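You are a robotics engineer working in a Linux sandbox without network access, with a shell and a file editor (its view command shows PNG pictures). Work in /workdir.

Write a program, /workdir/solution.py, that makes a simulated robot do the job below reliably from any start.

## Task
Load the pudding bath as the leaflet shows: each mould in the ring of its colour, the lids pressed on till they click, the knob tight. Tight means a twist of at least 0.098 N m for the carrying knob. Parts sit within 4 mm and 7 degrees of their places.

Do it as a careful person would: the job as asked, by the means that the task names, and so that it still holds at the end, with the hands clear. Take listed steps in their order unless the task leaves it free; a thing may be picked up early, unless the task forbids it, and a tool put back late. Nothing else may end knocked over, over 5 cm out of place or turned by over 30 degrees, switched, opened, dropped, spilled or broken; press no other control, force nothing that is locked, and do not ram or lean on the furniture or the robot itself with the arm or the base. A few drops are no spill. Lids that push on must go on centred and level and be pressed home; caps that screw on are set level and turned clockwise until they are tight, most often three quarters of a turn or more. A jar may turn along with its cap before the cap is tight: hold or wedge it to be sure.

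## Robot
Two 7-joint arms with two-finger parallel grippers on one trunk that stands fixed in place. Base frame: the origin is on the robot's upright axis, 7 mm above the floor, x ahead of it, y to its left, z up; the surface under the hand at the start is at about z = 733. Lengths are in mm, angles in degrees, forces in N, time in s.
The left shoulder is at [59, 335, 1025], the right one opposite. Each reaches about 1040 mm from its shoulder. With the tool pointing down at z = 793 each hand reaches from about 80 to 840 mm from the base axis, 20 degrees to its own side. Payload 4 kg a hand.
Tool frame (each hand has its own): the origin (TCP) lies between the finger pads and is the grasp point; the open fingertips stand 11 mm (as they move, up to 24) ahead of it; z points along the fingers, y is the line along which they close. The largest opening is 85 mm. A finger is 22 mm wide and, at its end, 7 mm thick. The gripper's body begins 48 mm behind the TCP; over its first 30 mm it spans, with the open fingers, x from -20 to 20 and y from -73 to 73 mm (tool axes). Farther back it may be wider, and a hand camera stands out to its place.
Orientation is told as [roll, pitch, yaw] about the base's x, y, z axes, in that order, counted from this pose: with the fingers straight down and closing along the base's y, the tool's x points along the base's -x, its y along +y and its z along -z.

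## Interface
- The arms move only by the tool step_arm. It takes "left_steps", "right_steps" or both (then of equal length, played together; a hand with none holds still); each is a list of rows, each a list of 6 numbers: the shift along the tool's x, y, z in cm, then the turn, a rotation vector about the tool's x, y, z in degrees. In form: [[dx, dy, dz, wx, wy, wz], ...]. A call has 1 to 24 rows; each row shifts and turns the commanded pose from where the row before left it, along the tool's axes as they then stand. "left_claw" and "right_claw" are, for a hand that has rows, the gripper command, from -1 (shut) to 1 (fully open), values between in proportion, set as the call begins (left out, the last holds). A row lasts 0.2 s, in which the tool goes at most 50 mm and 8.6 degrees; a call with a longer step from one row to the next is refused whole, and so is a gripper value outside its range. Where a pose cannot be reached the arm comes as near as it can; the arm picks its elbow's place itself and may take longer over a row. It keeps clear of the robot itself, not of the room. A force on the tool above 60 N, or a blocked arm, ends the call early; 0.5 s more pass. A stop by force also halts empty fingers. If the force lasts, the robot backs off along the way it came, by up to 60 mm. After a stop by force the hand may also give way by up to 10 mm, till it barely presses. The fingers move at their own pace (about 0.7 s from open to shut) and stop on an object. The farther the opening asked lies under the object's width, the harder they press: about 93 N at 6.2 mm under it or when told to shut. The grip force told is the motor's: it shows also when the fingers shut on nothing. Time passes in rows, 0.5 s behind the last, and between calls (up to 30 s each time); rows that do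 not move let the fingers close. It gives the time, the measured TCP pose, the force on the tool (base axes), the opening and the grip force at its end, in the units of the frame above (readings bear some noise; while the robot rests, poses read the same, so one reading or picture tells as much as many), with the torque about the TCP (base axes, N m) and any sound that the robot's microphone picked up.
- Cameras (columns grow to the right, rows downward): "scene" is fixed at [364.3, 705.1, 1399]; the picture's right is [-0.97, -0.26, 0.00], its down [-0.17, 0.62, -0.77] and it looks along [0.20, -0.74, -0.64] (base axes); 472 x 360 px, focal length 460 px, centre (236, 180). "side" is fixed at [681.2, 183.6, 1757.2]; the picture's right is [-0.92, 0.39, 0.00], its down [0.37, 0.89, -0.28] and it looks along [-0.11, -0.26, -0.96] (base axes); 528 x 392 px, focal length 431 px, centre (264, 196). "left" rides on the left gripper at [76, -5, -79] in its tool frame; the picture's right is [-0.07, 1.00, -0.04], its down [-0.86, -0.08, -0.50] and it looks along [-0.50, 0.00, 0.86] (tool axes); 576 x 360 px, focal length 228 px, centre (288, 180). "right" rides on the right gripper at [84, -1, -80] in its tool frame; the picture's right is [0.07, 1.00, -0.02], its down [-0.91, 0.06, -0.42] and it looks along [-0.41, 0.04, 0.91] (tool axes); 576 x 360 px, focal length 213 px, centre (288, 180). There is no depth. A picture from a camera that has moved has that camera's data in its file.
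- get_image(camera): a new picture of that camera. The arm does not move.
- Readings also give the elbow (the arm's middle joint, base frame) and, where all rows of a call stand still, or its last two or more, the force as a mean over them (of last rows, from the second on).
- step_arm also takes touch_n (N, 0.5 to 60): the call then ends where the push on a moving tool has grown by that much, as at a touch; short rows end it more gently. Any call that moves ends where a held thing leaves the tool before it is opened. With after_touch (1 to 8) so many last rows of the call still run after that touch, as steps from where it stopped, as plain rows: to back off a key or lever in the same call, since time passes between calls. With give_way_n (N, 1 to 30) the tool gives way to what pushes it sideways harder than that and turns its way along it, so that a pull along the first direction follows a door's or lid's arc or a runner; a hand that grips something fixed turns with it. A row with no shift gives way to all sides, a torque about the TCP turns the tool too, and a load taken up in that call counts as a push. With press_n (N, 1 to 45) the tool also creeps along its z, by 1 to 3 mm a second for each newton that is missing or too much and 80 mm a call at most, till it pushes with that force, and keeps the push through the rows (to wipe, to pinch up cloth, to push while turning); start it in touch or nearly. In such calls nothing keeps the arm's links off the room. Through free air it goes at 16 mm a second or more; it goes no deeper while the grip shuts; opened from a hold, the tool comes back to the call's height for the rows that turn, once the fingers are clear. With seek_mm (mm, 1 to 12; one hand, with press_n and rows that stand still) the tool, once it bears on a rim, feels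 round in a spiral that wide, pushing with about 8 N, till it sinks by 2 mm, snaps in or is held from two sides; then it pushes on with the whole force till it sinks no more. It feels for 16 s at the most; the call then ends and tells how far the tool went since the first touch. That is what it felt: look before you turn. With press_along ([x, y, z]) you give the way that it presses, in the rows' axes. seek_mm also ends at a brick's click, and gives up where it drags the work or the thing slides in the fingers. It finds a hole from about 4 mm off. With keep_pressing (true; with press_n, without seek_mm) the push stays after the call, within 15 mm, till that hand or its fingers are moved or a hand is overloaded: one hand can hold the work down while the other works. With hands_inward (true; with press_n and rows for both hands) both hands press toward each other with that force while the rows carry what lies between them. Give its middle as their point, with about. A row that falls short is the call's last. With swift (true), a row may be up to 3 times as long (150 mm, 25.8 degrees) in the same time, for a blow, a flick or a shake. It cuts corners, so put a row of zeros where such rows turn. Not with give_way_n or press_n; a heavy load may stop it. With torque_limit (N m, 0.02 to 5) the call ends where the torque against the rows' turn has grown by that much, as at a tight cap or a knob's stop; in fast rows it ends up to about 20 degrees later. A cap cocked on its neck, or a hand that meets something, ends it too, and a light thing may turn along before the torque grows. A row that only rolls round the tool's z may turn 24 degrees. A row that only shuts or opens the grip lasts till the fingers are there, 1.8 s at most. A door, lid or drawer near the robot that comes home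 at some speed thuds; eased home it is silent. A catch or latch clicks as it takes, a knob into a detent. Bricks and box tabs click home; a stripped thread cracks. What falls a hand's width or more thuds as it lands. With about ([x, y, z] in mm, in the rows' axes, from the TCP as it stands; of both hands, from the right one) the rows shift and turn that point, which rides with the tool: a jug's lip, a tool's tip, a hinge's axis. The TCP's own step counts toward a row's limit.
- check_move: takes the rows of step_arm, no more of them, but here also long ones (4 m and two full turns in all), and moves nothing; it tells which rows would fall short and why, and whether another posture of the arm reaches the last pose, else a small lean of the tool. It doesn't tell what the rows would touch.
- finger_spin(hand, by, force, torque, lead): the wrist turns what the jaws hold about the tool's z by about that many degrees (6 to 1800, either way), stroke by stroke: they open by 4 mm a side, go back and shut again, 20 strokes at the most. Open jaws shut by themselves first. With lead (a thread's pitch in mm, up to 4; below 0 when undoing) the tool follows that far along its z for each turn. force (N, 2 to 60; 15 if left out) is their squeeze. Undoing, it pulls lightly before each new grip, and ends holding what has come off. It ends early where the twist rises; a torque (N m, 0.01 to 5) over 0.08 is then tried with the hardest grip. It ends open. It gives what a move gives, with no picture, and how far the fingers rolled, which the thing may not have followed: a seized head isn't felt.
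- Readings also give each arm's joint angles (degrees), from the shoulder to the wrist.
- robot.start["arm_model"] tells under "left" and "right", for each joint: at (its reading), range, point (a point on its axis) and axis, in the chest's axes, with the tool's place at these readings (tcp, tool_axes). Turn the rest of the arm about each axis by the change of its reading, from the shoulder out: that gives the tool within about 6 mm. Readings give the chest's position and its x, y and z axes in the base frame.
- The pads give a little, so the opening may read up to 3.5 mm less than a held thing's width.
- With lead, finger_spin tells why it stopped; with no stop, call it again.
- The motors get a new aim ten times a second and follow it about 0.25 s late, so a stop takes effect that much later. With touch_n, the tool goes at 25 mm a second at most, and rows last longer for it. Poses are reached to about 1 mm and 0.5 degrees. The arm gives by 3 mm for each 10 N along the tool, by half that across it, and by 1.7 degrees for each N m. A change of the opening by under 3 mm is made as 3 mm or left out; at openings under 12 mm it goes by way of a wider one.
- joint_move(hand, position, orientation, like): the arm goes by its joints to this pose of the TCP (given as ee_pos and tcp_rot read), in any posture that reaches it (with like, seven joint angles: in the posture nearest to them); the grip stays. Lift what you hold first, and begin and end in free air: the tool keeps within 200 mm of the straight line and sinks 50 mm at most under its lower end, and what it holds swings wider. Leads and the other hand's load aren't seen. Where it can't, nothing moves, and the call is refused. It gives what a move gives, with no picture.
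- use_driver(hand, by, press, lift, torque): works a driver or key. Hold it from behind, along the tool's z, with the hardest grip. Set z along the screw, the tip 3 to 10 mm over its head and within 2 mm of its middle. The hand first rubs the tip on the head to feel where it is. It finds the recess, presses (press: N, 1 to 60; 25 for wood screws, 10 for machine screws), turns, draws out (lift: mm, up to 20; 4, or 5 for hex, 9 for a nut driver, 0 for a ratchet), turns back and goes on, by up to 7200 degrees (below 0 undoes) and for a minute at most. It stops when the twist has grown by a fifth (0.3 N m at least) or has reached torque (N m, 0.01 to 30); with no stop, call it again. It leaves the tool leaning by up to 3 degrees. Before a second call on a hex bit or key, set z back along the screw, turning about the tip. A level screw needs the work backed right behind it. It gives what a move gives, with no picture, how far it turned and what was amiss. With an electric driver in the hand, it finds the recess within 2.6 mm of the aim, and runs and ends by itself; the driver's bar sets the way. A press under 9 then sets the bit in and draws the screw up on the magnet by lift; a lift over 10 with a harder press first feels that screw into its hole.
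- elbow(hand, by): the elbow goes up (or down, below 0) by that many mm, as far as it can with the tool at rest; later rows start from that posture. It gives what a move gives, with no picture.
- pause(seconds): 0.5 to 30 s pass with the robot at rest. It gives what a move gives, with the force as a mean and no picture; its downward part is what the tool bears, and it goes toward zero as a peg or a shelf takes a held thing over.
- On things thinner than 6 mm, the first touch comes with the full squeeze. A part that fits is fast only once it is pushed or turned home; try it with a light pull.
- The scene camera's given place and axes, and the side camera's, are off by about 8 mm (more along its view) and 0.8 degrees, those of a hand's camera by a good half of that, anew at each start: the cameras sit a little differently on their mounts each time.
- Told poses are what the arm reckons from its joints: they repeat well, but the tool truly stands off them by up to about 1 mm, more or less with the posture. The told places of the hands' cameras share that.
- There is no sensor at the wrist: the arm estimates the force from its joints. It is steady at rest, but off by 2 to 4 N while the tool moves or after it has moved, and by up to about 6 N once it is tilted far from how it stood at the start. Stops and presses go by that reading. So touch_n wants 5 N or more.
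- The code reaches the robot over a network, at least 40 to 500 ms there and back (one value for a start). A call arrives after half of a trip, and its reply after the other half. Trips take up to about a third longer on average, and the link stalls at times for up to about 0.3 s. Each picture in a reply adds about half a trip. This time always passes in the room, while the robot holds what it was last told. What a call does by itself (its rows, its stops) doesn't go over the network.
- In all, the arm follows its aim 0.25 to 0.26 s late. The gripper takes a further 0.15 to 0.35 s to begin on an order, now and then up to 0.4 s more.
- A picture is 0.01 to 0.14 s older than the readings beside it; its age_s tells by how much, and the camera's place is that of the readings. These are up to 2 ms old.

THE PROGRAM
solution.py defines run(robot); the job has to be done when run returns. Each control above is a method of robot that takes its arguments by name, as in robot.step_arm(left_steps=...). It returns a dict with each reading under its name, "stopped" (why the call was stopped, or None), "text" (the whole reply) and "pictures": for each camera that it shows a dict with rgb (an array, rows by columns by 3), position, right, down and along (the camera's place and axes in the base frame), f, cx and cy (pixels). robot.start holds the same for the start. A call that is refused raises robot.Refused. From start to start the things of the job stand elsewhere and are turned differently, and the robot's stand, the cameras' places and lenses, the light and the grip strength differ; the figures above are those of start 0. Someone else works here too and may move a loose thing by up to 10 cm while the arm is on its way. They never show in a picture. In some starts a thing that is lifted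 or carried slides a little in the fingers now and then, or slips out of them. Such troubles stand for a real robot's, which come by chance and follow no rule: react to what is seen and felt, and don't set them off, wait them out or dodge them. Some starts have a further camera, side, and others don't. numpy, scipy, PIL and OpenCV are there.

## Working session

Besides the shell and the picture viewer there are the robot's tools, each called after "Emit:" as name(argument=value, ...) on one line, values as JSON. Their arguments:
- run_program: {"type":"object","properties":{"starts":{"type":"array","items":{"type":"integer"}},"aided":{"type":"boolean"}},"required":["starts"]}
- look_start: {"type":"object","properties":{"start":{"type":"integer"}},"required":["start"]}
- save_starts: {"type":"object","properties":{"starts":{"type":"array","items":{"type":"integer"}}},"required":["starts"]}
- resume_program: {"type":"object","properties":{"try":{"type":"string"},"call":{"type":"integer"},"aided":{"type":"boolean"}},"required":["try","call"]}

Start 0 reads:
t: 0.0
left_ee_pos: [504.0, 203.7, 1014.1]
left_tcp_rot: [0.0, 0.0, 0.0]
left_ft_force: [0.0, 0.0, 0.0]
left_moment: [0.0, 0.0, 0.0]
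left_finger_gap: 85.2
left_grasp_force: 0.1
left_joint angles: [-12.4, 28.9, -45.1, 83.2, 20.6, 76.3, 146.1]
left_elbow: [253.0, 380.0, 1394.9]
right_ee_pos: [508.2, -189.7, 1002.5]
right_tcp_rot: [0.0, 0.1, 0.2]
right_ft_force: [0.0, 0.0, 0.0]
right_moment: [0.0, 0.0, 0.0]
right_finger_gap: 85.2
right_grasp_force: 0.1
right_joint angles: [-10.8, 31.1, -46.1, 82.9, 22.5, 75.7, 143.5]
right_elbow: [268.0, -376.8, 1388.0]
chest position: [-0.1, 0.0, 1024.5]
chest axes: [[1.0, -0.0001, 0.0], [0.0001, 1.0, 0.0], [0.0, 0.0, 1.0]]
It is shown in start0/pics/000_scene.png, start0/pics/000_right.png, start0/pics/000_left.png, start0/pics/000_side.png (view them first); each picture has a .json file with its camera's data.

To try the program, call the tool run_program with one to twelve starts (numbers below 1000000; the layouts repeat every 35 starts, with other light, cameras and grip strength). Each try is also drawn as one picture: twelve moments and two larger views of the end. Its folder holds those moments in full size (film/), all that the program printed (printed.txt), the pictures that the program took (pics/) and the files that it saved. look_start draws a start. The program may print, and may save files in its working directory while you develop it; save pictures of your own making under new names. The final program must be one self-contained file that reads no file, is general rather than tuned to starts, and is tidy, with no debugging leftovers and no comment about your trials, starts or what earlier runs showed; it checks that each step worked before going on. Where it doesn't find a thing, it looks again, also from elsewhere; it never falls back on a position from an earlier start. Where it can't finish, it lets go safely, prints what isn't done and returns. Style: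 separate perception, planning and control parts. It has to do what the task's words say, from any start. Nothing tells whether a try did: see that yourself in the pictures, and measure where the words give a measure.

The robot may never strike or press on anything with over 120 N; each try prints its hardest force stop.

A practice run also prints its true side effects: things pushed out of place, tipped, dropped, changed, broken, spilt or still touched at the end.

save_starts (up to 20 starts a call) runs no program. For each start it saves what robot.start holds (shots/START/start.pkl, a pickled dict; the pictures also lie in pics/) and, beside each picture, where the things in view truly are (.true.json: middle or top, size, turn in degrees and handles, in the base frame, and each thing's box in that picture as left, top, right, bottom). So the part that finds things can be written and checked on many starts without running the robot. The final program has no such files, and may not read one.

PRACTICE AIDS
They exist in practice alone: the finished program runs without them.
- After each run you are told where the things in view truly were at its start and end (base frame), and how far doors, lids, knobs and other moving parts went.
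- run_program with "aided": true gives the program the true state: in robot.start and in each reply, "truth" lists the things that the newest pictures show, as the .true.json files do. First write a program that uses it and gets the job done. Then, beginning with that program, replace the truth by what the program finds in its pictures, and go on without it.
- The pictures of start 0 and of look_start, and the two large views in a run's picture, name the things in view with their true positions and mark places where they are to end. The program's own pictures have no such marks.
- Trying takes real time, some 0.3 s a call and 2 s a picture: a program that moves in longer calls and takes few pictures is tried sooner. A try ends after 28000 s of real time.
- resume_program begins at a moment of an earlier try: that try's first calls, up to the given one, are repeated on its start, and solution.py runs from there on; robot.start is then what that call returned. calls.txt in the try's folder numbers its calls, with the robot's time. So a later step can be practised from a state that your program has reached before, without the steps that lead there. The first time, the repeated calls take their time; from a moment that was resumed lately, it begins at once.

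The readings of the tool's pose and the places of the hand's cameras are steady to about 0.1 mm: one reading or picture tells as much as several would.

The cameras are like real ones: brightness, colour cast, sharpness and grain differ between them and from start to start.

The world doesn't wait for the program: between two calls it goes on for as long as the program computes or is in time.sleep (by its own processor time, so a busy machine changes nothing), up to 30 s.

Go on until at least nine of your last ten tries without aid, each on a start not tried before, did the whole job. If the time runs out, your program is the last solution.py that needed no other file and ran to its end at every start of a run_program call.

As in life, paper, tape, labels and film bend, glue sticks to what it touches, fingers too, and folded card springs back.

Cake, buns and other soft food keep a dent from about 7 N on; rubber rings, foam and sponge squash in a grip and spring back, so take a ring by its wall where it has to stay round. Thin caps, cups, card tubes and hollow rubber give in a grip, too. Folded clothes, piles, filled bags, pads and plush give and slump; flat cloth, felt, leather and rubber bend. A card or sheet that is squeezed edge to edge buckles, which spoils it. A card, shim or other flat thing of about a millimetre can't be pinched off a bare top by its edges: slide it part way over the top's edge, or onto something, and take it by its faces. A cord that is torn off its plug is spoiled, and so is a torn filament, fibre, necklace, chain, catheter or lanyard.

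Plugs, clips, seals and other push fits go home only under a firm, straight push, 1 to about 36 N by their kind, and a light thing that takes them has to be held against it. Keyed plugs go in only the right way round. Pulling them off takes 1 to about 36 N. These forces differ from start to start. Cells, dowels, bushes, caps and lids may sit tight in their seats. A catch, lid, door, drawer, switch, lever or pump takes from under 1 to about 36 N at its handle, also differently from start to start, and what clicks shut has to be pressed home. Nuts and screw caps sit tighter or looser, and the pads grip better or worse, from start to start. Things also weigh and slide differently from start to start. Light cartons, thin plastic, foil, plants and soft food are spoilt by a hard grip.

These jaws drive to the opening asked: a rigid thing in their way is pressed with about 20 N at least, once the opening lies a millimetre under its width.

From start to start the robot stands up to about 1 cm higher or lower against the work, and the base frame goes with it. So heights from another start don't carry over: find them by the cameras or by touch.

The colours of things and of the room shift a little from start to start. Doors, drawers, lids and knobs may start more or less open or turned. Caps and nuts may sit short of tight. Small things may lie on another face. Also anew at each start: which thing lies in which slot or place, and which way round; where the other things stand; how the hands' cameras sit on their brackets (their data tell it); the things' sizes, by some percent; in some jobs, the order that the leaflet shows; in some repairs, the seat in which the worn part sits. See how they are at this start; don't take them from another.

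```bash
cd /workdir; ls -laR . | head -50; for f in start0/pics/*.json; do echo $f; cat $f; echo; done; nproc; free -g; python3 -V
```

```text
.:
total 16
drwxr-xr-x  4 agent agent 4096 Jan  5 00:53 .
drwxr-xr-x 22 root  root  4096 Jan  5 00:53 ..
drwxr-xr-x  2 agent agent 4096 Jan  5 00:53 pics
drwxr-xr-x  3 agent agent 4096 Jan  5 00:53 start0

./pics:
total 8
drwxr-xr-x 2 agent agent 4096 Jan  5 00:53 .
drwxr-xr-x 4 agent agent 4096 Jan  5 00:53 ..

./start0:
total 12
drwxr-xr-x 3 agent agent 4096 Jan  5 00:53 .
drwxr-xr-x 4 agent agent 4096 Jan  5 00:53 ..
drwxr-xr-x 2 agent agent 4096 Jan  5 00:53 pics

./start0/pics:
total 1192
drwxr-xr-x 2 agent agent   4096 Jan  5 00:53 .
drwxr-xr-x 3 agent agent   4096 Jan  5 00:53 ..
-rw-r--r-- 1 agent agent    196 Jan  1  1970 000_left.json
-rw-r--r-- 1 agent agent 283125 Jan  1  1970 000_left.png
-rw-r--r-- 1 agent agent    197 Jan  1  1970 000_right.json
-rw-r--r-- 1 agent agent 280043 Jan  1  1970 000_right.png
-rw-r--r-- 1 agent agent    195 Jan  1  1970 000_scene.json
-rw-r--r-- 1 agent agent 293194 Jan  1  1970 000_scene.png
-rw-r--r-- 1 agent agent    192 Jan  1  1970 000_side.json
-rw-r--r-- 1 agent agent 327739 Jan  1  1970 000_side.png
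start0/pics/000_left.json
{"position": [427.7, 198.9, 1092.7], "right": [0.0678, 0.9967, 0.0443], "down": [0.8604, -0.0809, 0.5031], "along": [0.5051, 0.0039, -0.8631], "f": 227.7, "cx": 288.0, "cy": 180.0, "age_s": 0.026}
start0/pics/000_right.json
{"position": [423.9, -191.3, 1082.6], "right": [-0.0712, 0.9973, 0.0173], "down": [0.9082, 0.0576, 0.4146], "along": [0.4125, 0.0452, -0.9098], "f": 212.9, "cx": 288.0, "cy": 180.0, "age_s": 0.046}
start0/pics/000_scene.json
{"position": [364.3, 705.1, 1399.0], "right": [-0.9653, -0.2611, 0.0], "down": [-0.1676, 0.6198, -0.7666], "along": [0.2002, -0.74, -0.6421], "f": 459.7, "cx": 236.0, "cy": 180.0, "age_s": 0.026}
start0/pics/000_side.json
{"position": [681.2, 183.6, 1757.2], "right": [-0.9229, 0.3851, 0.0], "down": [0.3697, 0.8859, -0.28], "along": [-0.1078, -0.2584, -0.96], "f": 431.4, "cx": 264.0, "cy": 196.0, "age_s": 0.029}
2
               total        used        free      shared  buff/cache   available
Mem:               3           0           3           0           0           3
Swap:              0           0           0
Python 3.13.15
```

View /workdir/start0/pics/000_scene.png

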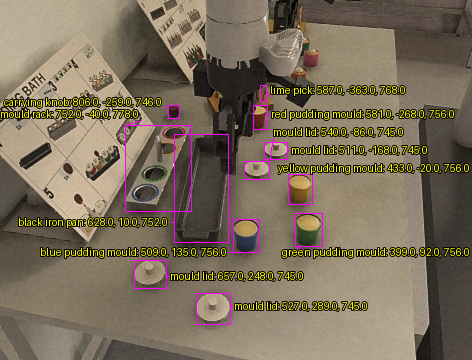

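View /workdir/start0/pics/000_right.png

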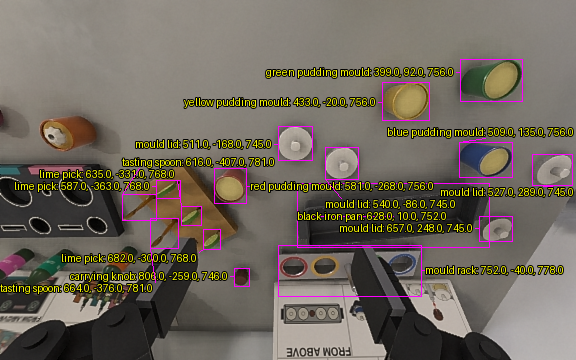

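View /workdir/start0/pics/000_left.png

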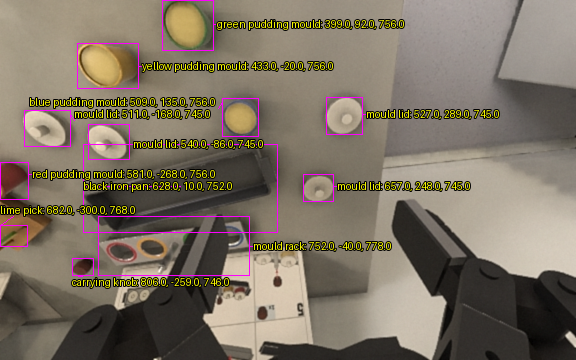

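View /workdir/start0/pics/000_side.png

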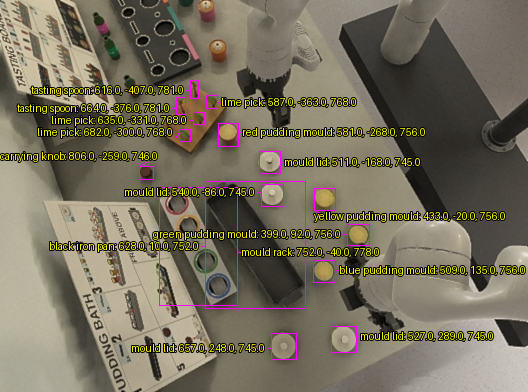

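Emit:
save_starts(starts=[0,1,2,3,4,5,6,7,8,9,10,11,12,13,14,15,16,17,18,19])

```text
shots/0: start.pkl, pics/000_scene.true.json, pics/000_right.true.json, pics/000_left.true.json, pics/000_side.true.json
shots/1: start.pkl, pics/000_scene.true.json, pics/000_right.true.json, pics/000_left.true.json, pics/000_side.true.json
shots/2: start.pkl, pics/000_scene.true.json, pics/000_right.true.json, pics/000_left.true.json, pics/000_side.true.json
shots/3: start.pkl, pics/000_scene.true.json, pics/000_right.true.json, pics/000_left.true.json, pics/000_side.true.json
shots/4: start.pkl, pics/000_scene.true.json, pics/000_right.true.json, pics/000_left.true.json, pics/000_side.true.json
shots/5: start.pkl, pics/000_scene.true.json, pics/000_right.true.json, pics/000_left.true.json, pics/000_side.true.json
shots/6: start.pkl, pics/000_scene.true.json, pics/000_right.true.json, pics/000_left.true.json, pics/000_side.true.json
shots/7: start.pkl, pics/000_scene.true.json, pics/000_right.true.json, pics/000_left.true.json, pics/000_side.true.json
shots/8: start.pkl, pics/000_scene.true.json, pics/000_right.true.json, pics/000_left.true.json, pics/000_side.true.json
shots/9: start.pkl, pics/000_scene.true.json, pics/000_right.true.json, pics/000_left.true.json, pics/000_side.true.json
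shots/10: start.pkl, pics/000_scene.true.json, pics/000_right.true.json, pics/000_left.true.json, pics/000_side.true.json
shots/11: start.pkl, pics/000_scene.true.json, pics/000_right.true.json, pics/000_left.true.json, pics/000_side.true.json
shots/12: start.pkl, pics/000_scene.true.json, pics/000_right.true.json, pics/000_left.true.json, pics/000_side.true.json
shots/13: start.pkl, pics/000_scene.true.json, pics/000_right.true.json, pics/000_left.true.json, pics/000_side.true.json
shots/14: start.pkl, pics/000_scene.true.json, pics/000_right.true.json, pics/000_left.true.json, pics/000_side.true.json
shots/15: start.pkl, pics/000_scene.true.json, pics/000_right.true.json, pics/000_left.true.json, pics/000_side.true.json
shots/16: start.pkl, pics/000_scene.true.json, pics/000_right.true.json, pics/000_left.true.json, pics/000_side.true.json
shots/17: start.pkl, pics/000_scene.true.json, pics/000_right.true.json, pics/000_left.true.json, pics/000_side.true.json
shots/18: start.pkl, pics/000_scene.true.json, pics/000_right.true.json, pics/000_left.true.json, pics/000_side.true.json
shots/19: start.pkl, pics/000_scene.true.json, pics/000_right.true.json, pics/000_left.true.json, pics/000_side.true.json
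```

```bash
cd /workdir; ls -R shots/0; for f in shots/0/pics/*side.true.json shots/0/*side.true.json; do echo $f; cat $f; echo; done
```

```text
shots/0:
pics
start.pkl

shots/0/pics:
000_left.json
000_left.png
000_left.true.json
000_right.json
000_right.png
000_right.true.json
000_scene.json
000_scene.png
000_scene.true.json
000_side.json
000_side.png
000_side.true.json
shots/0/pics/000_side.true.json
{"time_s": 0.0, "things": [{"name": "black iron pan", "centre": [628.0, 10.0, 752.0], "size": [330.0, 88.0, 38.0], "yaw": -79.0, "tilt": 0, "foot_top_z": [733.0, 770.0], "box": [205, 181, 305, 308]}, {"name": "mould rack", "centre": [752.0, -40.0, 778.0], "size": [283.0, 68.0, 91.0], "yaw": 95.0, "tilt": 0, "foot_top_z": [733.0, 824.0], "box": [159, 187, 237, 305]}, {"name": "red pudding mould", "centre": [581.0, -268.0, 756.0], "size": [49.0, 49.0, 47.0], "yaw": -68.0, "tilt": 0, "foot_top_z": [733.0, 780.0], "box": [218, 123, 238, 146]}, {"name": "yellow pudding mould", "centre": [433.0, -20.0, 756.0], "size": [49.0, 49.0, 47.0], "yaw": -83.0, "tilt": 0, "foot_top_z": [733.0, 780.0], "box": [314, 188, 335, 210]}, {"name": "green pudding mould", "centre": [399.0, 92.0, 756.0], "size": [49.0, 49.0, 47.0], "yaw": 169.0, "tilt": 0, "foot_top_z": [733.0, 780.0], "box": [347, 224, 369, 245]}, {"name": "blue pudding mould", "centre": [509.0, 135.0, 756.0], "size": [49.0, 49.0, 47.0], "yaw": -50.0, "tilt": 0, "foot_top_z": [733.0, 780.0], "box": [313, 260, 335, 282]}, {"name": "mould lid", "centre": [527.0, 289.0, 745.0], "size": [56.0, 56.0, 24.0], "yaw": -3.0, "tilt": 0, "foot_top_z": [733.0, 757.0], "box": [331, 326, 356, 352]}, {"name": "mould lid", "centre": [657.0, 248.0, 745.0], "size": [56.0, 56.0, 24.0], "yaw": 160.0, "tilt": 0, "foot_top_z": [733.0, 757.0], "box": [271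, 333, 296, 359]}, {"name": "mould lid", "centre": [540.0, -86.0, 745.0], "size": [56.0, 56.0, 24.0], "yaw": 82.0, "tilt": 0, "foot_top_z": [733.0, 757.0], "box": [261, 184, 283, 206]}, {"name": "mould lid", "centre": [511.0, -168.0, 745.0], "size": [56.0, 56.0, 24.0], "yaw": 150.0, "tilt": 0, "foot_top_z": [733.0, 757.0], "box": [259, 151, 280, 173]}, {"name": "carrying knob", "centre": [806.0, -259.0, 746.0], "size": [30.0, 30.0, 26.0], "yaw": -172.0, "tilt": 0, "foot_top_z": [733.0, 759.0], "box": [139, 166, 153, 179]}, {"name": "lime pick", "centre": [635.0, -331.0, 768.0], "size": [30.0, 6.0, 60.0], "yaw": -57.0, "tilt": 4, "foot_top_z": [737.0, 799.0], "box": [193, 112, 204, 124]}, {"name": "lime pick", "centre": [587.0, -363.0, 768.0], "size": [30.0, 6.0, 60.0], "yaw": -57.0, "tilt": 4, "foot_top_z": [737.0, 799.0], "box": [206, 95, 217, 108]}, {"name": "lime pick", "centre": [682.0, -300.0, 768.0], "size": [30.0, 6.0, 60.0], "yaw": -57.0, "tilt": 4, "foot_top_z": [737.0, 799.0], "box": [179, 129, 190, 141]}, {"name": "tasting spoon", "centre": [616.0, -407.0, 781.0], "size": [19.0, 7.0, 87.0], "yaw": -57.0, "tilt": 0, "foot_top_z": [738.0, 825.0], "box": [190, 80, 198, 98]}, {"name": "tasting spoon", "centre": [664.0, -376.0, 781.0], "size": [19.0, 7.0, 87.0], "yaw": -57.0, "tilt": 0, "foot_top_z": [738.0, 825.0], "box": [176, 97, 185, 114]}]}
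shots/0/*side.true.json
cat: 'shots/0/*side.true.json': No such file or directory
```

```bash
cd /workdir; mkdir -p dev; cat > dev/summ.py <<'E'
import json,glob,sys,pickle,os
for s in sorted(int(x) for x in os.listdir('shots')):
    th={}
    for f in glob.glob(f'shots/{s}/pics/*.true.json'):
        for t in json.load(open(f))['things']:
            th[(t['name'],tuple(t['centre']))]=t
    d=pickle.load(open(f'shots/{s}/start.pkl','rb'))
    print('==',s,list(d['pictures']),d['left_ee_pos'],d['right_ee_pos'], d['pictures']['scene']['position'])
    for k,t in sorted(th.items()):
        print('   ',t['name'],t['centre'],t['size'],t['yaw'],t['tilt'],t['foot_top_z'],{a:b for a,b in t.items() if a not in('name','centre','size','yaw','tilt','foot_top_z','box')} or '')
E
python3 dev/summ.py > dev/summ.txt; head -90 dev/summ.txt; python3 -c "
import pickle
d=pickle.load(open('shots/0/start.pkl','rb'))
for k,v in d.items():
    if k!='pictures': print(k,v)
print({k:(v if k!='rgb' else v.shape) for k,v in d['pictures']['left'].items()})
"
```

```text
== 0 ['scene', 'right', 'left', 'side'] [504.0, 203.7, 1014.1] [508.2, -189.7, 1002.5] [ 364.3  705.1 1399. ]
    black iron pan [628.0, 10.0, 752.0] [330.0, 88.0, 38.0] -79.0 0 [733.0, 770.0] 
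    blue pudding mould [509.0, 135.0, 756.0] [49.0, 49.0, 47.0] -50.0 0 [733.0, 780.0] 
    carrying knob [806.0, -259.0, 746.0] [30.0, 30.0, 26.0] -172.0 0 [733.0, 759.0] 
    green pudding mould [399.0, 92.0, 756.0] [49.0, 49.0, 47.0] 169.0 0 [733.0, 780.0] 
    lime pick [587.0, -363.0, 768.0] [30.0, 6.0, 60.0] -57.0 4 [737.0, 799.0] 
    lime pick [635.0, -331.0, 768.0] [30.0, 6.0, 60.0] -57.0 4 [737.0, 799.0] 
    lime pick [682.0, -300.0, 768.0] [30.0, 6.0, 60.0] -57.0 4 [737.0, 799.0] 
    mould lid [511.0, -168.0, 745.0] [56.0, 56.0, 24.0] 150.0 0 [733.0, 757.0] 
    mould lid [527.0, 289.0, 745.0] [56.0, 56.0, 24.0] -3.0 0 [733.0, 757.0] 
    mould lid [540.0, -86.0, 745.0] [56.0, 56.0, 24.0] 82.0 0 [733.0, 757.0] 
    mould lid [657.0, 248.0, 745.0] [56.0, 56.0, 24.0] 160.0 0 [733.0, 757.0] 
    mould rack [752.0, -40.0, 778.0] [283.0, 68.0, 91.0] 95.0 0 [733.0, 824.0] 
    red pudding mould [581.0, -268.0, 756.0] [49.0, 49.0, 47.0] -68.0 0 [733.0, 780.0] 
    tasting spoon [616.0, -407.0, 781.0] [19.0, 7.0, 87.0] -57.0 0 [738.0, 825.0] 
    tasting spoon [664.0, -376.0, 781.0] [19.0, 7.0, 87.0] -57.0 0 [738.0, 825.0] 
    yellow pudding mould [433.0, -20.0, 756.0] [49.0, 49.0, 47.0] -83.0 0 [733.0, 780.0] 
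== 1 ['scene', 'right', 'left', 'side'] [530.1, 120.0, 1000.7] [524.7, -343.1, 1021.1] [ 356.9 -873.5 1444.9]
    black iron pan [650.0, -139.0, 753.0] [330.0, 88.0, 38.0] -88.0 0 [734.0, 772.0] 
    blue pudding mould [480.0, -402.0, 758.0] [49.0, 49.0, 47.0] 151.0 0 [734.0, 781.0] 
    carrying knob [581.0, 99.0, 747.0] [30.0, 30.0, 26.0] 101.0 0 [734.0, 760.0] 
    green pudding mould [478.0, -224.0, 758.0] [49.0, 49.0, 47.0] -93.0 0 [734.0, 781.0] 
    lime pick [535.0, -468.0, 767.0] [28.0, 6.0, 57.0] -98.0 4 [738.0, 797.0] 
    lime pick [589.0, -476.0, 767.0] [28.0, 6.0, 57.0] -98.0 4 [738.0, 797.0] 
    lime pick [642.0, -484.0, 767.0] [28.0, 6.0, 57.0] -98.0 4 [738.0, 797.0] 
    mould lid [455.0, 85.0, 747.0] [56.0, 56.0, 24.0] -6.0 0 [734.0, 759.0] 
    mould lid [535.0, -288.0, 747.0] [56.0, 56.0, 24.0] 176.0 0 [734.0, 759.0] 
    mould lid [645.0, -369.0, 747.0] [56.0, 56.0, 24.0] -97.0 0 [734.0, 759.0] 
    mould lid [840.0, -399.0, 747.0] [56.0, 56.0, 24.0] 18.0 0 [734.0, 759.0] 
    mould rack [769.0, -223.0, 780.0] [283.0, 68.0, 91.0] -97.0 0 [734.0, 825.0] 
    red pudding mould [547.0, -157.0, 758.0] [49.0, 49.0, 47.0] -1.0 0 [734.0, 781.0] 
    tasting spoon [529.0, -518.0, 780.0] [18.0, 7.0, 82.0] -99.0 0 [739.0, 821.0] 
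    tasting spoon [582.0, -526.0, 780.0] [18.0, 7.0, 82.0] -99.0 0 [739.0, 821.0] 
    yellow pudding mould [753.0, 66.0, 758.0] [49.0, 49.0, 47.0] 178.0 0 [734.0, 781.0] 
== 2 ['scene', 'right', 'left', 'side'] [461.8, 287.0, 1078.9] [450.0, -92.9, 1048.8] [ 154.5 -862.4 1584.7]
    black iron pan [594.0, 108.0, 766.0] [326.0, 87.0, 37.0] -85.0 0 [747.0, 784.0] 
    blue pudding mould [430.0, 195.0, 770.0] [48.0, 48.0, 46.0] 115.0 0 [747.0, 793.0] 
    carrying knob [859.0, -116.0, 760.0] [30.0, 30.0, 25.0] -39.0 0 [747.0, 773.0] 
    green pudding mould [371.0, 290.0, 770.0] [48.0, 48.0, 46.0] -5.0 0 [747.0, 793.0] 
    lime pick [648.0, -235.0, 782.0] [30.0, 6.0, 60.0] -82.0 4 [751.0, 813.0] 
    lime pick [704.0, -227.0, 782.0] [30.0, 6.0, 60.0] -82.0 4 [751.0, 813.0] 
    mould lid [526.0, -186.0, 759.0] [55.0, 55.0, 24.0] 106.0 0 [747.0, 771.0] 
    mould lid [550.0, 362.0, 759.0] [55.0, 55.0, 24.0] -67.0 0 [747.0, 771.0] 
    mould lid [703.0, -110.0, 759.0] [55.0, 55.0, 24.0] 53.0 0 [747.0, 771.0] 
    mould lid [733.0, 375.0, 759.0] [55.0, 55.0, 24.0] 93.0 0 [747.0, 771.0] 
    mould rack [752.0, 146.0, 792.0] [280.0, 67.0, 90.0] -84.0 0 [747.0, 837.0] 
    orange pudding pot [569.0, -379.0, 772.0] [46.0, 46.0, 49.0] -27.0 0 [747.0, 796.0] 
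    red pudding mould [503.0, 58.0, 770.0] [48.0, 48.0, 46.0] 2.0 0 [747.0, 793.0] 
    tasting spoon [656.0, -287.0, 795.0] [19.0, 7.0, 87.0] -82.0 0 [752.0, 839.0] 
    tasting spoon [713.0, -279.0, 795.0] [19.0, 7.0, 87.0] -82.0 0 [752.0, 839.0] 
    yellow pudding mould [507.0, -29.0, 770.0] [48.0, 48.0, 46.0] 164.0 0 [747.0, 793.0] 
== 3 ['scene', 'right', 'left', 'side'] [446.4, 107.6, 1066.5] [482.9, -249.3, 1014.2] [ 164.   888.6 1580.6]
    black iron pan [698.0, 3.0, 771.0] [370.0, 99.0, 42.0] -90.0 0 [750.0, 792.0] 
    blue pudding mould [553.0, 160.0, 776.0] [55.0, 55.0, 53.0] 118.0 0 [750.0, 802.0] 
    carrying knob [662.0, -289.0, 764.0] [34.0, 34.0, 29.0] -116.0 0 [750.0, 779.0] 
    green pudding mould [496.0, -105.0, 776.0] [55.0, 55.0, 53.0] -21.0 0 [750.0, 802.0] 
    lime pick [647.0, -376.0, 783.0] [28.0, 6.0, 58.0] -80.0 3 [754.0, 812.0] 
    lime pick [699.0, -368.0, 783.0] [28.0, 6.0, 58.0] -80.0 4 [753.0, 813.0] 
    lime pick [754.0, -358.0, 783.0] [28.0, 6.0, 58.0] -80.0 3 [754.0, 813.0] 
    mould lid [601.0, -86.0, 763.0] [63.0, 63.0, 27.0] -50.0 0 [750.0, 777.0] 
    mould lid [641.0, 231.0, 763.0] [63.0, 63.0, 27.0] 90.0 0 [750.0, 777.0] 
    mould lid [748.0, -258.0, 763.0] [63.0, 63.0, 27.0] -31.0 0 [750.0, 777.0] 
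    mould lid [782.0, 275.0, 763.0] [63.0, 63.0, 27.0] -169.0 0 [750.0, 777.0] 
    mould rack [838.0, -49.0, 801.0] [318.0, 76.0, 102.0] -79.0 0 [750.0, 852.0] 
    red pudding mould [533.0, -187.0, 776.0] [55.0, 55.0, 53.0] -176.0 0 [750.0, 802.0] 
    tasting spoon [655.0, -428.0, 796.0] [19.0, 7.0, 84.0] -80.0 0 [754.0, 838.0] 
    tasting spoon [709.0, -419.0, 796.0] [19.0, 7.0, 84.0] -80.0 0 [754.0, 838.0] 
    yellow pudding mould [545.0, 78.0, 776.0] [55.0, 55.0, 53.0] -77.0 0 [750.0, 802.0] 
== 4 ['scene', 'right', 'left', 'side'] [538.6, 73.2, 1059.7] [451.9, -301.6, 1041.5] [ 933.7 -540.7 1641. ]
    black iron pan [670.0, -91.0, 768.0] [356.0, 95.0, 41.0] -91.0 0 [747.0, 788.0] 
    blue pudding mould [405.0, -63.0, 773.0] [53.0, 53.0, 51.0] 159.0 0 [747.0, 798.0] 
    carrying knob [693.0, -350.0, 761.0] [32.0, 32.0, 28.0] -6.0 0 [747.0, 775.0] 
    green pudding mould [526.0, -30.0, 773.0] [53.0, 53.0, 51.0] -1.0 0 [747.0, 798.0] 
    lime pick [609.0, -438.0, 780.0] [28.0, 6.0, 57.0] -86.0 4 [751.0, 810.0] 
    lime pick [663.0, -435.0, 780.0] [28.0, 6.0, 57.0] -86.0 4 [751.0, 810.0] 
    lime pick [717.0, -432.0, 780.0] [28.0, 6.0, 57.0] -86.0 4 [751.0, 810.0] 
    mould lid [437.0, 107.0, 761.0] [60.0, 60.0, 26.0] -33.0 0 [747.0, 774.0] 
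    mould lid [784.0, -282.0, 761.0] [60.0, 60.0, 26.0] -17.0 0 [747.0, 774.0] 
    mould lid [784.0, 164.0, 761.0] [60.0, 60.0, 26.0] -180.0 0 [747.0, 774.0] 
    mould lid [821.0, -378.0, 761.0] [60.0, 60.0, 26.0] 46.0 0 [747.0, 774.0] 
    mould rack [774.0, -56.0, 797.0] [306.0, 73.0, 98.0] -90.0 0 [747.0, 846.0] 
    red pudding mould [525.0, -119.0, 773.0] [53.0, 53.0, 51.0] 145.0 0 [747.0, 798.0] 
    tasting spoon [613.0, -488.0, 793.0] [18.0, 7.0, 82.0] -86.0 0 [752.0, 834.0] 
    tasting spoon [667.0, -485.0, 793.0] [18.0, 7.0, 82.0] -86.0 0 [752.0, 834.0] 
    yellow pudding mould [517.0, -251.0, 773.0] [53.0, 53.0, 51.0] 85.0 0 [747.0, 798.0] 
== 5 ['scene', 'right', 'left', 'side'] [479.6, 254.9, 1066.6] [482.0, -251.0, 1081.2] [ 347.6 -720.7 1403.7]
    black iron pan [683.0, 43.0, 757.0] [333.0, 89.0, 38.0] -97.0 0 [738.0, 776.0] 
    blue pudding mould [564.0, -159.0, 762.0] [49.0, 49.0, 47.0] 28.0 0 [738.0, 785.0] 
    carrying knob [590.0, -39.0, 751.0] [30.0, 30.0, 26.0] -8.0 0 [738.0, 764.0] 
    green pudding mould [672.0, -184.0, 762.0] [49.0, 49.0, 47.0] 72.0 0 [738.0, 785.0] 
stopped None
text t: 0.0
left_ee_pos: [504.0, 203.7, 1014.1]
left_tcp_rot: [0.0, 0.0, 0.0]
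left_ft_force: [0.0, 0.0, 0.0]
left_moment: [0.0, 0.0, 0.0]
left_finger_gap: 85.2
left_grasp_force: 0.1
left_joint angles: [-12.4, 28.9, -45.1, 83.2, 20.6, 76.3, 146.1]
left_elbow: [253.0, 380.0, 1394.9]
right_ee_pos: [508.2, -189.7, 1002.5]
right_tcp_rot: [0.0, 0.1, 0.2]
right_ft_force: [0.0, 0.0, 0.0]
right_moment: [0.0, 0.0, 0.0]
right_finger_gap: 85.2
right_grasp_force: 0.1
right_joint angles: [-10.8, 31.1, -46.1, 82.9, 22.5, 75.7, 143.5]
right_elbow: [268.0, -376.8, 1388.0]
chest position: [-0.1, 0.0, 1024.5]
chest axes: [[1.0, -0.0001, 0.0], [0.0001, 1.0, 0.0], [0.0, 0.0, 1.0]]
t 0.0
left_ee_pos [504.0, 203.7, 1014.1]
left_tcp_rot [0.0, 0.0, 0.0]
left_ft_force [0.0, 0.0, 0.0]
left_moment [0.0, 0.0, 0.0]
left_finger_gap 85.2
left_grasp_force 0.1
left_joint angles [-12.4, 28.9, -45.1, 83.2, 20.6, 76.3, 146.1]
left_elbow [253.0, 380.0, 1394.9]
right_ee_pos [508.2, -189.7, 1002.5]
right_tcp_rot [0.0, 0.1, 0.2]
right_ft_force [0.0, 0.0, 0.0]
right_moment [0.0, 0.0, 0.0]
right_finger_gap 85.2
right_grasp_force 0.1
right_joint angles [-10.8, 31.1, -46.1, 82.9, 22.5, 75.7, 143.5]
right_elbow [268.0, -376.8, 1388.0]
chest position [-0.1, 0.0, 1024.5]
chest axes [[1.0, -0.0001, 0.0], [0.0001, 1.0, 0.0], [0.0, 0.0, 1.0]]
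arm_model {'left': {'at': [-12.43, 28.91, -45.08, 83.19, 20.61, 76.34, 146.06], 'range': [[-175.0, 175.0], [-126.0, 126.0], [-175.0, 175.0], [2.0, 145.0], [-175.0, 175.0], [-117.0, 117.0], [-175.0, 175.0]], 'point': [[60.0, 330.0, -128.4], [58.8, 335.2, 0.0], [156.8, 363.4, 184.2], [253.2, 380.0, 370.5], [418.4, 261.7, 323.7], [503.8, 204.2, 298.8], [503.8, 203.9, 131.4]], 'axis': [[0.0, 0.0, -1.0], [-0.2152, 0.9766, 0.0], [0.472, 0.104, 0.8754], [0.4534, 0.823, -0.3423], [0.8067, -0.5422, -0.235], [0.5578, 0.83, -0.0001], [0.0009, -0.0007, -1.0]], 'slides': [False, False, False, False, False, False, False], 'tcp': [504.0, 203.8, -10.7], 'tool_axes': [[-1.0, -0.0006, -0.0009], [-0.0006, 1.0, -0.0007], [0.0009, -0.0007, -1.0]]}, 'right': {'at': [-10.84, 31.05, -46.11, 82.88, 22.51, 75.67, 143.47], 'range': [[-175.0, 175.0], [-126.0, 126.0], [-175.0, 175.0], [2.0, 145.0], [-175.0, 175.0], [-117.0, 117.0], [-175.0, 175.0]], 'point': [[60.0, -330.0, -128.4], [59.0, -335.3, 0.0], [164.4, -362.0, 180.2], [267.9, -377.3, 362.8], [426.7, -251.4, 313.4], [508.8, -189.9, 287.0], [508.4, -189.8, 119.6]], 'axis': [[0.0, 0.0, 1.0], [0.1881, 0.9822, 0.0], [-0.5066, 0.097, -0.8567], [-0.4759, 0.7971, 0.3717], [-0.7762, -0.5794, 0.2487], [-0.598, 0.8015, 0.0009], [0.0015, 0.0, 1.0]], 'slides': [False, False, False, False, False, False, False], 'tcp': [508.2, -189.8, -22.5], 'tool_axes': [[-1.0, -0.0035, 0.0015], [-0.0035, 1.0, 0.0], [-0.0015, 0.0, -1.0]]}}
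{'position': array([ 427.7,  198.9, 1092.7]), 'right': array([0.0678, 0.9967, 0.0443]), 'down': array([ 0.8604, -0.0809,  0.5031]), 'along': array([ 0.5051,  0.0039, -0.8631]), 'f': 227.7, 'cx': 288.0, 'cy': 180.0, 'age_s': 0.026, 'rgb': (360, 576, 3)}
```

```bash
cd /workdir; python3 -c "
from PIL import Image
im=Image.open('shots/0/pics/000_scene.png'); im.resize((im.width*3,im.height*3),Image.LANCZOS).save('dev/a.png')
"; pip list 2>/dev/null; which gcc g++ cc
```

```text
which: no gcc in (/usr/local/sbin:/usr/local/bin:/usr/sbin:/usr/bin:/sbin:/bin)
which: no g++ in (/usr/local/sbin:/usr/local/bin:/usr/sbin:/usr/bin:/sbin:/bin)
which: no cc in (/usr/local/sbin:/usr/local/bin:/usr/sbin:/usr/bin:/sbin:/bin)
```

View /workdir/dev/a.png

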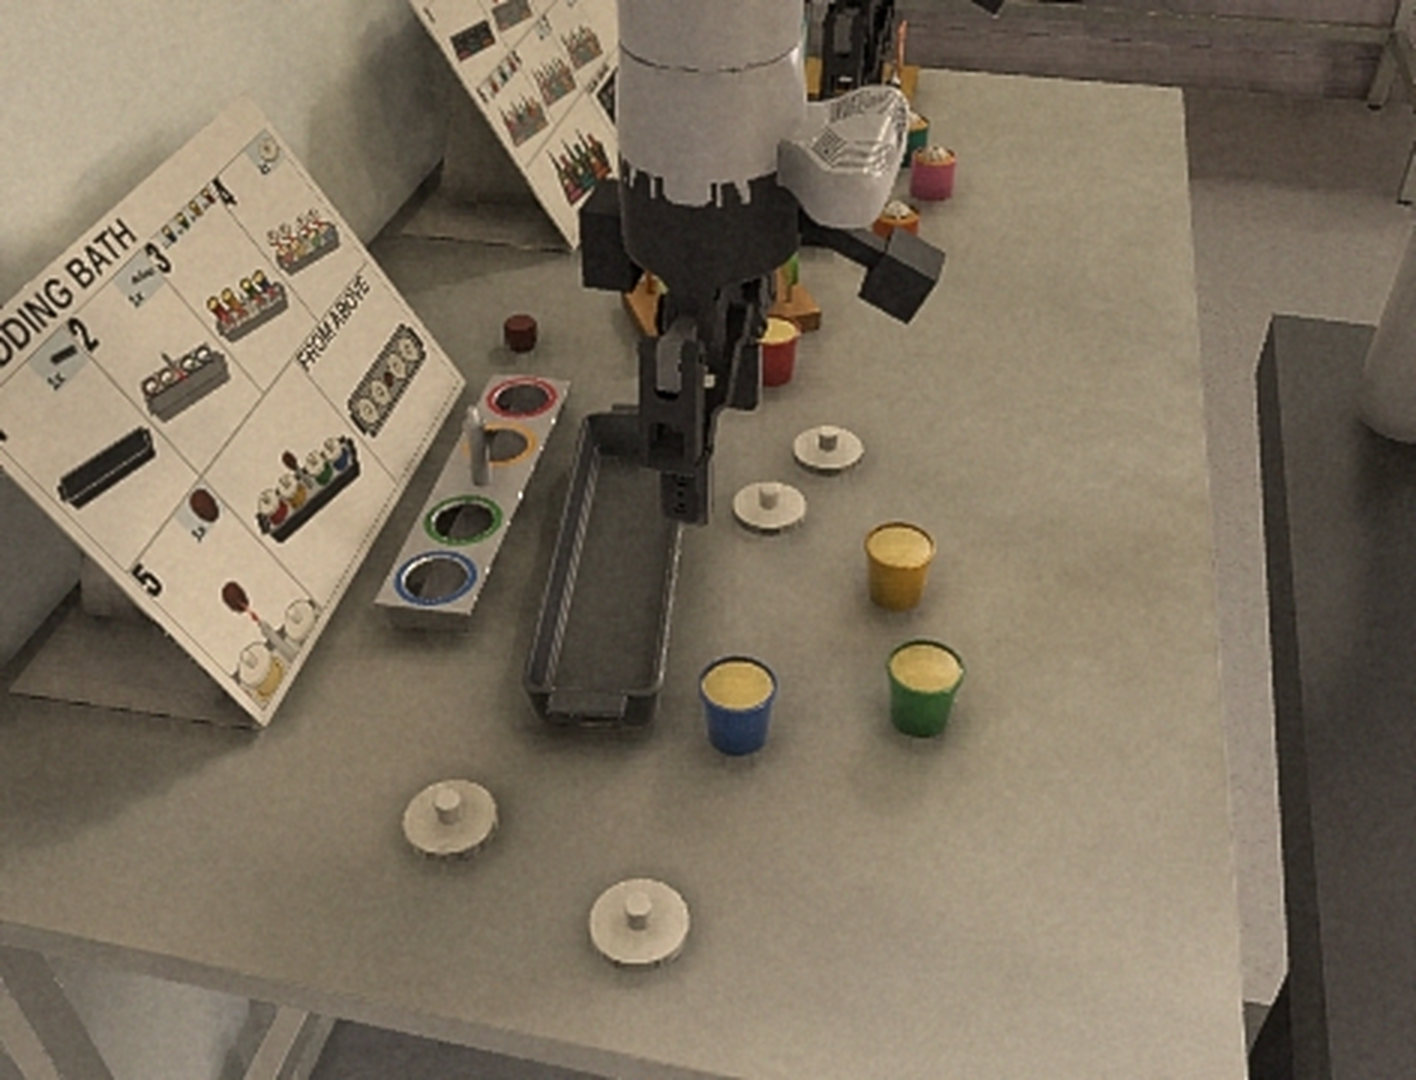

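```bash
cd /workdir; grep -E "==|pan|rack|knob" dev/summ.txt; python3 -c "
import numpy,scipy,cv2,PIL;print(numpy.__version__,scipy.__version__,cv2.__version__,PIL.__version__)
import pkgutil; print([m.name for m in pkgutil.iter_modules() if 'site-packages' in str(m.module_finder)])"
python3 -c "
from PIL import Image
for nm,rng in (('a',range(1,10)),('b',range(10,19))):
    W=Image.new('RGB',(640*3,440*3))
    for i,s in enumerate(rng):
        im=Image.open(f'shots/{s}/pics/000_scene.png'); W.paste(im,(640*(i%3),440*(i//3)))
    W.save(f'dev/{nm}.png')
"
```

```text
== 0 ['scene', 'right', 'left', 'side'] [504.0, 203.7, 1014.1] [508.2, -189.7, 1002.5] [ 364.3  705.1 1399. ]
    black iron pan [628.0, 10.0, 752.0] [330.0, 88.0, 38.0] -79.0 0 [733.0, 770.0] 
    carrying knob [806.0, -259.0, 746.0] [30.0, 30.0, 26.0] -172.0 0 [733.0, 759.0] 
    mould rack [752.0, -40.0, 778.0] [283.0, 68.0, 91.0] 95.0 0 [733.0, 824.0] 
== 1 ['scene', 'right', 'left', 'side'] [530.1, 120.0, 1000.7] [524.7, -343.1, 1021.1] [ 356.9 -873.5 1444.9]
    black iron pan [650.0, -139.0, 753.0] [330.0, 88.0, 38.0] -88.0 0 [734.0, 772.0] 
    carrying knob [581.0, 99.0, 747.0] [30.0, 30.0, 26.0] 101.0 0 [734.0, 760.0] 
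    mould rack [769.0, -223.0, 780.0] [283.0, 68.0, 91.0] -97.0 0 [734.0, 825.0] 
== 2 ['scene', 'right', 'left', 'side'] [461.8, 287.0, 1078.9] [450.0, -92.9, 1048.8] [ 154.5 -862.4 1584.7]
    black iron pan [594.0, 108.0, 766.0] [326.0, 87.0, 37.0] -85.0 0 [747.0, 784.0] 
    carrying knob [859.0, -116.0, 760.0] [30.0, 30.0, 25.0] -39.0 0 [747.0, 773.0] 
    mould rack [752.0, 146.0, 792.0] [280.0, 67.0, 90.0] -84.0 0 [747.0, 837.0] 
== 3 ['scene', 'right', 'left', 'side'] [446.4, 107.6, 1066.5] [482.9, -249.3, 1014.2] [ 164.   888.6 1580.6]
    black iron pan [698.0, 3.0, 771.0] [370.0, 99.0, 42.0] -90.0 0 [750.0, 792.0] 
    carrying knob [662.0, -289.0, 764.0] [34.0, 34.0, 29.0] -116.0 0 [750.0, 779.0] 
    mould rack [838.0, -49.0, 801.0] [318.0, 76.0, 102.0] -79.0 0 [750.0, 852.0] 
== 4 ['scene', 'right', 'left', 'side'] [538.6, 73.2, 1059.7] [451.9, -301.6, 1041.5] [ 933.7 -540.7 1641. ]
    black iron pan [670.0, -91.0, 768.0] [356.0, 95.0, 41.0] -91.0 0 [747.0, 788.0] 
    carrying knob [693.0, -350.0, 761.0] [32.0, 32.0, 28.0] -6.0 0 [747.0, 775.0] 
    mould rack [774.0, -56.0, 797.0] [306.0, 73.0, 98.0] -90.0 0 [747.0, 846.0] 
== 5 ['scene', 'right', 'left', 'side'] [479.6, 254.9, 1066.6] [482.0, -251.0, 1081.2] [ 347.6 -720.7 1403.7]
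    black iron pan [683.0, 43.0, 757.0] [333.0, 89.0, 38.0] -97.0 0 [738.0, 776.0] 
    carrying knob [590.0, -39.0, 751.0] [30.0, 30.0, 26.0] -8.0 0 [738.0, 764.0] 
    mould rack [789.0, 8.0, 784.0] [285.0, 68.0, 92.0] -99.0 0 [738.0, 830.0] 
== 6 ['scene', 'right', 'left', 'side'] [519.3, 159.1, 1032.7] [504.0, -203.3, 1011.7] [ 124.5  918.8 1623.6]
    black iron pan [641.0, 24.0, 760.0] [327.0, 87.0, 37.0] -80.0 0 [741.0, 778.0] 
    carrying knob [529.0, 25.0, 754.0] [30.0, 30.0, 26.0] 78.0 0 [741.0, 767.0] 
    mould rack [757.0, 21.0, 786.0] [281.0, 67.0, 90.0] -85.0 0 [741.0, 831.0] 
== 7 ['scene', 'right', 'left', 'side'] [435.9, 146.3, 1095.4] [423.4, -179.4, 1072.9] [ 390.6 -706.4 1368. ]
    black iron pan [677.0, 49.0, 767.0] [360.0, 96.0, 41.0] -99.0 0 [746.0, 787.0] 
    carrying knob [545.0, 272.0, 760.0] [33.0, 33.0, 28.0] 148.0 0 [746.0, 774.0] 
    mould rack [813.0, 30.0, 796.0] [309.0, 74.0, 99.0] -90.0 0 [746.0, 845.0] 
== 8 ['scene', 'right', 'left', 'side'] [493.2, 228.3, 1067.3] [419.8, -188.5, 1069.1] [ 800.9 -704.5 1828.2]
    black iron pan [661.0, -6.0, 761.0] [328.0, 88.0, 37.0] -84.0 0 [742.0, 780.0] 
    carrying knob [767.0, 277.0, 755.0] [30.0, 30.0, 26.0] 29.0 0 [743.0, 768.0] 
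    mould rack [755.0, 4.0, 788.0] [282.0, 67.0, 90.0] -83.0 0 [742.0, 833.0] 
== 9 ['scene', 'right', 'left', 'side'] [509.7, 188.5, 1001.5] [493.9, -225.7, 987.4] [ 195.  -988.4 1741. ]
    black iron pan [622.0, -50.0, 751.0] [368.0, 98.0, 42.0] -83.0 0 [730.0, 772.0] 
    carrying knob [855.0, -357.0, 744.0] [33.0, 33.0, 29.0] 85.0 0 [730.0, 759.0] 
    mould rack [732.0, 10.0, 781.0] [316.0, 75.0, 102.0] 92.0 0 [730.0, 832.0] 
== 10 ['scene', 'right', 'left', 'side'] [524.9, 141.2, 981.0] [477.2, -260.7, 1007.7] [ 253.5 -733.2 1409.9]
    black iron pan [647.0, -66.0, 754.0] [352.0, 94.0, 40.0] -84.0 0 [734.0, 774.0] 
    carrying knob [548.0, -238.0, 748.0] [32.0, 32.0, 28.0] -36.0 0 [734.0, 762.0] 
    mould rack [785.0, -73.0, 783.0] [302.0, 72.0, 97.0] -95.0 0 [734.0, 831.0] 
== 11 ['scene', 'right', 'left', 'side'] [497.1, 220.0, 1020.5] [497.8, -217.9, 1029.7] [  349.4 -1082.6  1539.3]
    black iron pan [670.0, -38.0, 754.0] [347.0, 93.0, 39.0] -84.0 0 [734.0, 773.0] 
    carrying knob [549.0, 65.0, 747.0] [32.0, 32.0, 27.0] 62.0 0 [734.0, 761.0] 
    mould rack [774.0, -3.0, 782.0] [298.0, 71.0, 96.0] -88.0 0 [734.0, 830.0] 
== 12 ['scene', 'right', 'left', 'side'] [502.3, 207.9, 1024.4] [516.3, -169.0, 981.2] [ 897.5  650.4 1833.6]
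    black iron pan [686.0, -21.0, 757.0] [334.0, 89.0, 38.0] -95.0 0 [738.0, 776.0] 
    carrying knob [763.0, 204.0, 751.0] [30.0, 30.0, 26.0] -88.0 0 [738.0, 764.0] 
    mould rack [807.0, -80.0, 784.0] [287.0, 68.0, 92.0] -96.0 0 [738.0, 830.0] 
== 13 ['scene', 'right', 'left', 'side'] [506.9, 280.8, 1040.5] [513.6, -174.7, 1045.0] [  85.5  641.6 1331.3]
    black iron pan [575.0, 53.0, 755.0] [360.0, 96.0, 41.0] -93.0 0 [734.0, 775.0] 
    carrying knob [705.0, 187.0, 748.0] [33.0, 33.0, 28.0] -39.0 0 [734.0, 762.0] 
    mould rack [697.0, -20.0, 784.0] [309.0, 74.0, 99.0] 84.0 0 [734.0, 833.0] 
== 14 ['scene', 'right', 'left', 'side'] [505.9, 199.2, 1004.3] [486.9, -242.5, 1014.1] [ 305.7  693.1 1406.7]
    black iron pan [727.0, 64.0, 766.0] [358.0, 96.0, 41.0] -85.0 0 [746.0, 786.0] 
    carrying knob [756.0, -202.0, 760.0] [33.0, 33.0, 28.0] -147.0 0 [746.0, 774.0] 
    mould rack [835.0, 43.0, 795.0] [307.0, 73.0, 99.0] -87.0 0 [746.0, 844.0] 
== 15 ['scene', 'right', 'left', 'side'] [494.2, 226.2, 1053.1] [502.6, -207.0, 990.3] [ 285.7 -766.7 1421.1]
    black iron pan [714.0, -75.0, 760.0] [360.0, 96.0, 41.0] -97.0 0 [739.0, 780.0] 
    carrying knob [735.0, 180.0, 753.0] [33.0, 33.0, 28.0] -92.0 0 [739.0, 767.0] 
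    mould rack [833.0, -100.0, 789.0] [309.0, 74.0, 99.0] -95.0 0 [739.0, 838.0] 
== 16 ['scene', 'right', 'left', 'side'] [477.0, 261.0, 1010.7] [528.5, -126.5, 1024.0] [ 898.6 -399.  1534. ]
    black iron pan [629.0, 60.0, 753.0] [330.0, 88.0, 37.0] -83.0 0 [735.0, 772.0] 
    carrying knob [487.0, 165.0, 747.0] [30.0, 30.0, 26.0] -140.0 0 [735.0, 760.0] 
    mould rack [745.0, 84.0, 780.0] [283.0, 67.0, 91.0] -89.0 0 [735.0, 825.0] 
== 17 ['scene', 'right', 'left', 'side'] [448.0, 103.9, 1035.4] [513.1, -268.0, 1027.1] [ 961.8 -742.5 1889.5]
    black iron pan [625.0, 45.0, 759.0] [328.0, 88.0, 37.0] 101.0 0 [740.0, 777.0] 
    carrying knob [434.0, -303.0, 753.0] [30.0, 30.0, 26.0] 34.0 0 [740.0, 766.0] 
    mould rack [770.0, 35.0, 785.0] [281.0, 67.0, 90.0] 93.0 0 [740.0, 830.0] 
== 18 ['scene', 'right', 'left', 'side'] [539.5, 63.5, 1082.6] [488.5, -318.1, 1031.1] [ 160.4  886.1 1557.7]
    black iron pan [642.0, -66.0, 761.0] [344.0, 92.0, 39.0] -93.0 0 [742.0, 781.0] 
    carrying knob [561.0, 16.0, 755.0] [31.0, 31.0, 27.0] 138.0 0 [742.0, 768.0] 
    mould rack [765.0, -162.0, 789.0] [295.0, 70.0, 95.0] -93.0 0 [742.0, 836.0] 
== 19 ['scene', 'right', 'left', 'side'] [512.0, 182.2, 1035.7] [437.8, -140.1, 1069.6] [ 226.7  940.1 1797.2]
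    black iron pan [635.0, 24.0, 755.0] [369.0, 98.0, 42.0] -92.0 0 [734.0, 776.0] 
    carrying knob [485.0, -77.0, 748.0] [34.0, 34.0, 29.0] 162.0 0 [734.0, 763.0] 
    mould rack [746.0, -74.0, 785.0] [316.0, 75.0, 102.0] 86.0 0 [734.0, 836.0] 
2.3.5 1.16.1 4.12.0 12.3.0
['OpenGL', 'PIL', 'absl', 'etils', 'fsspec', 'glfw', 'importlib_resources', 'mujoco', 'numpy', 'scipy', 'typing_extensions', 'zipp']
```

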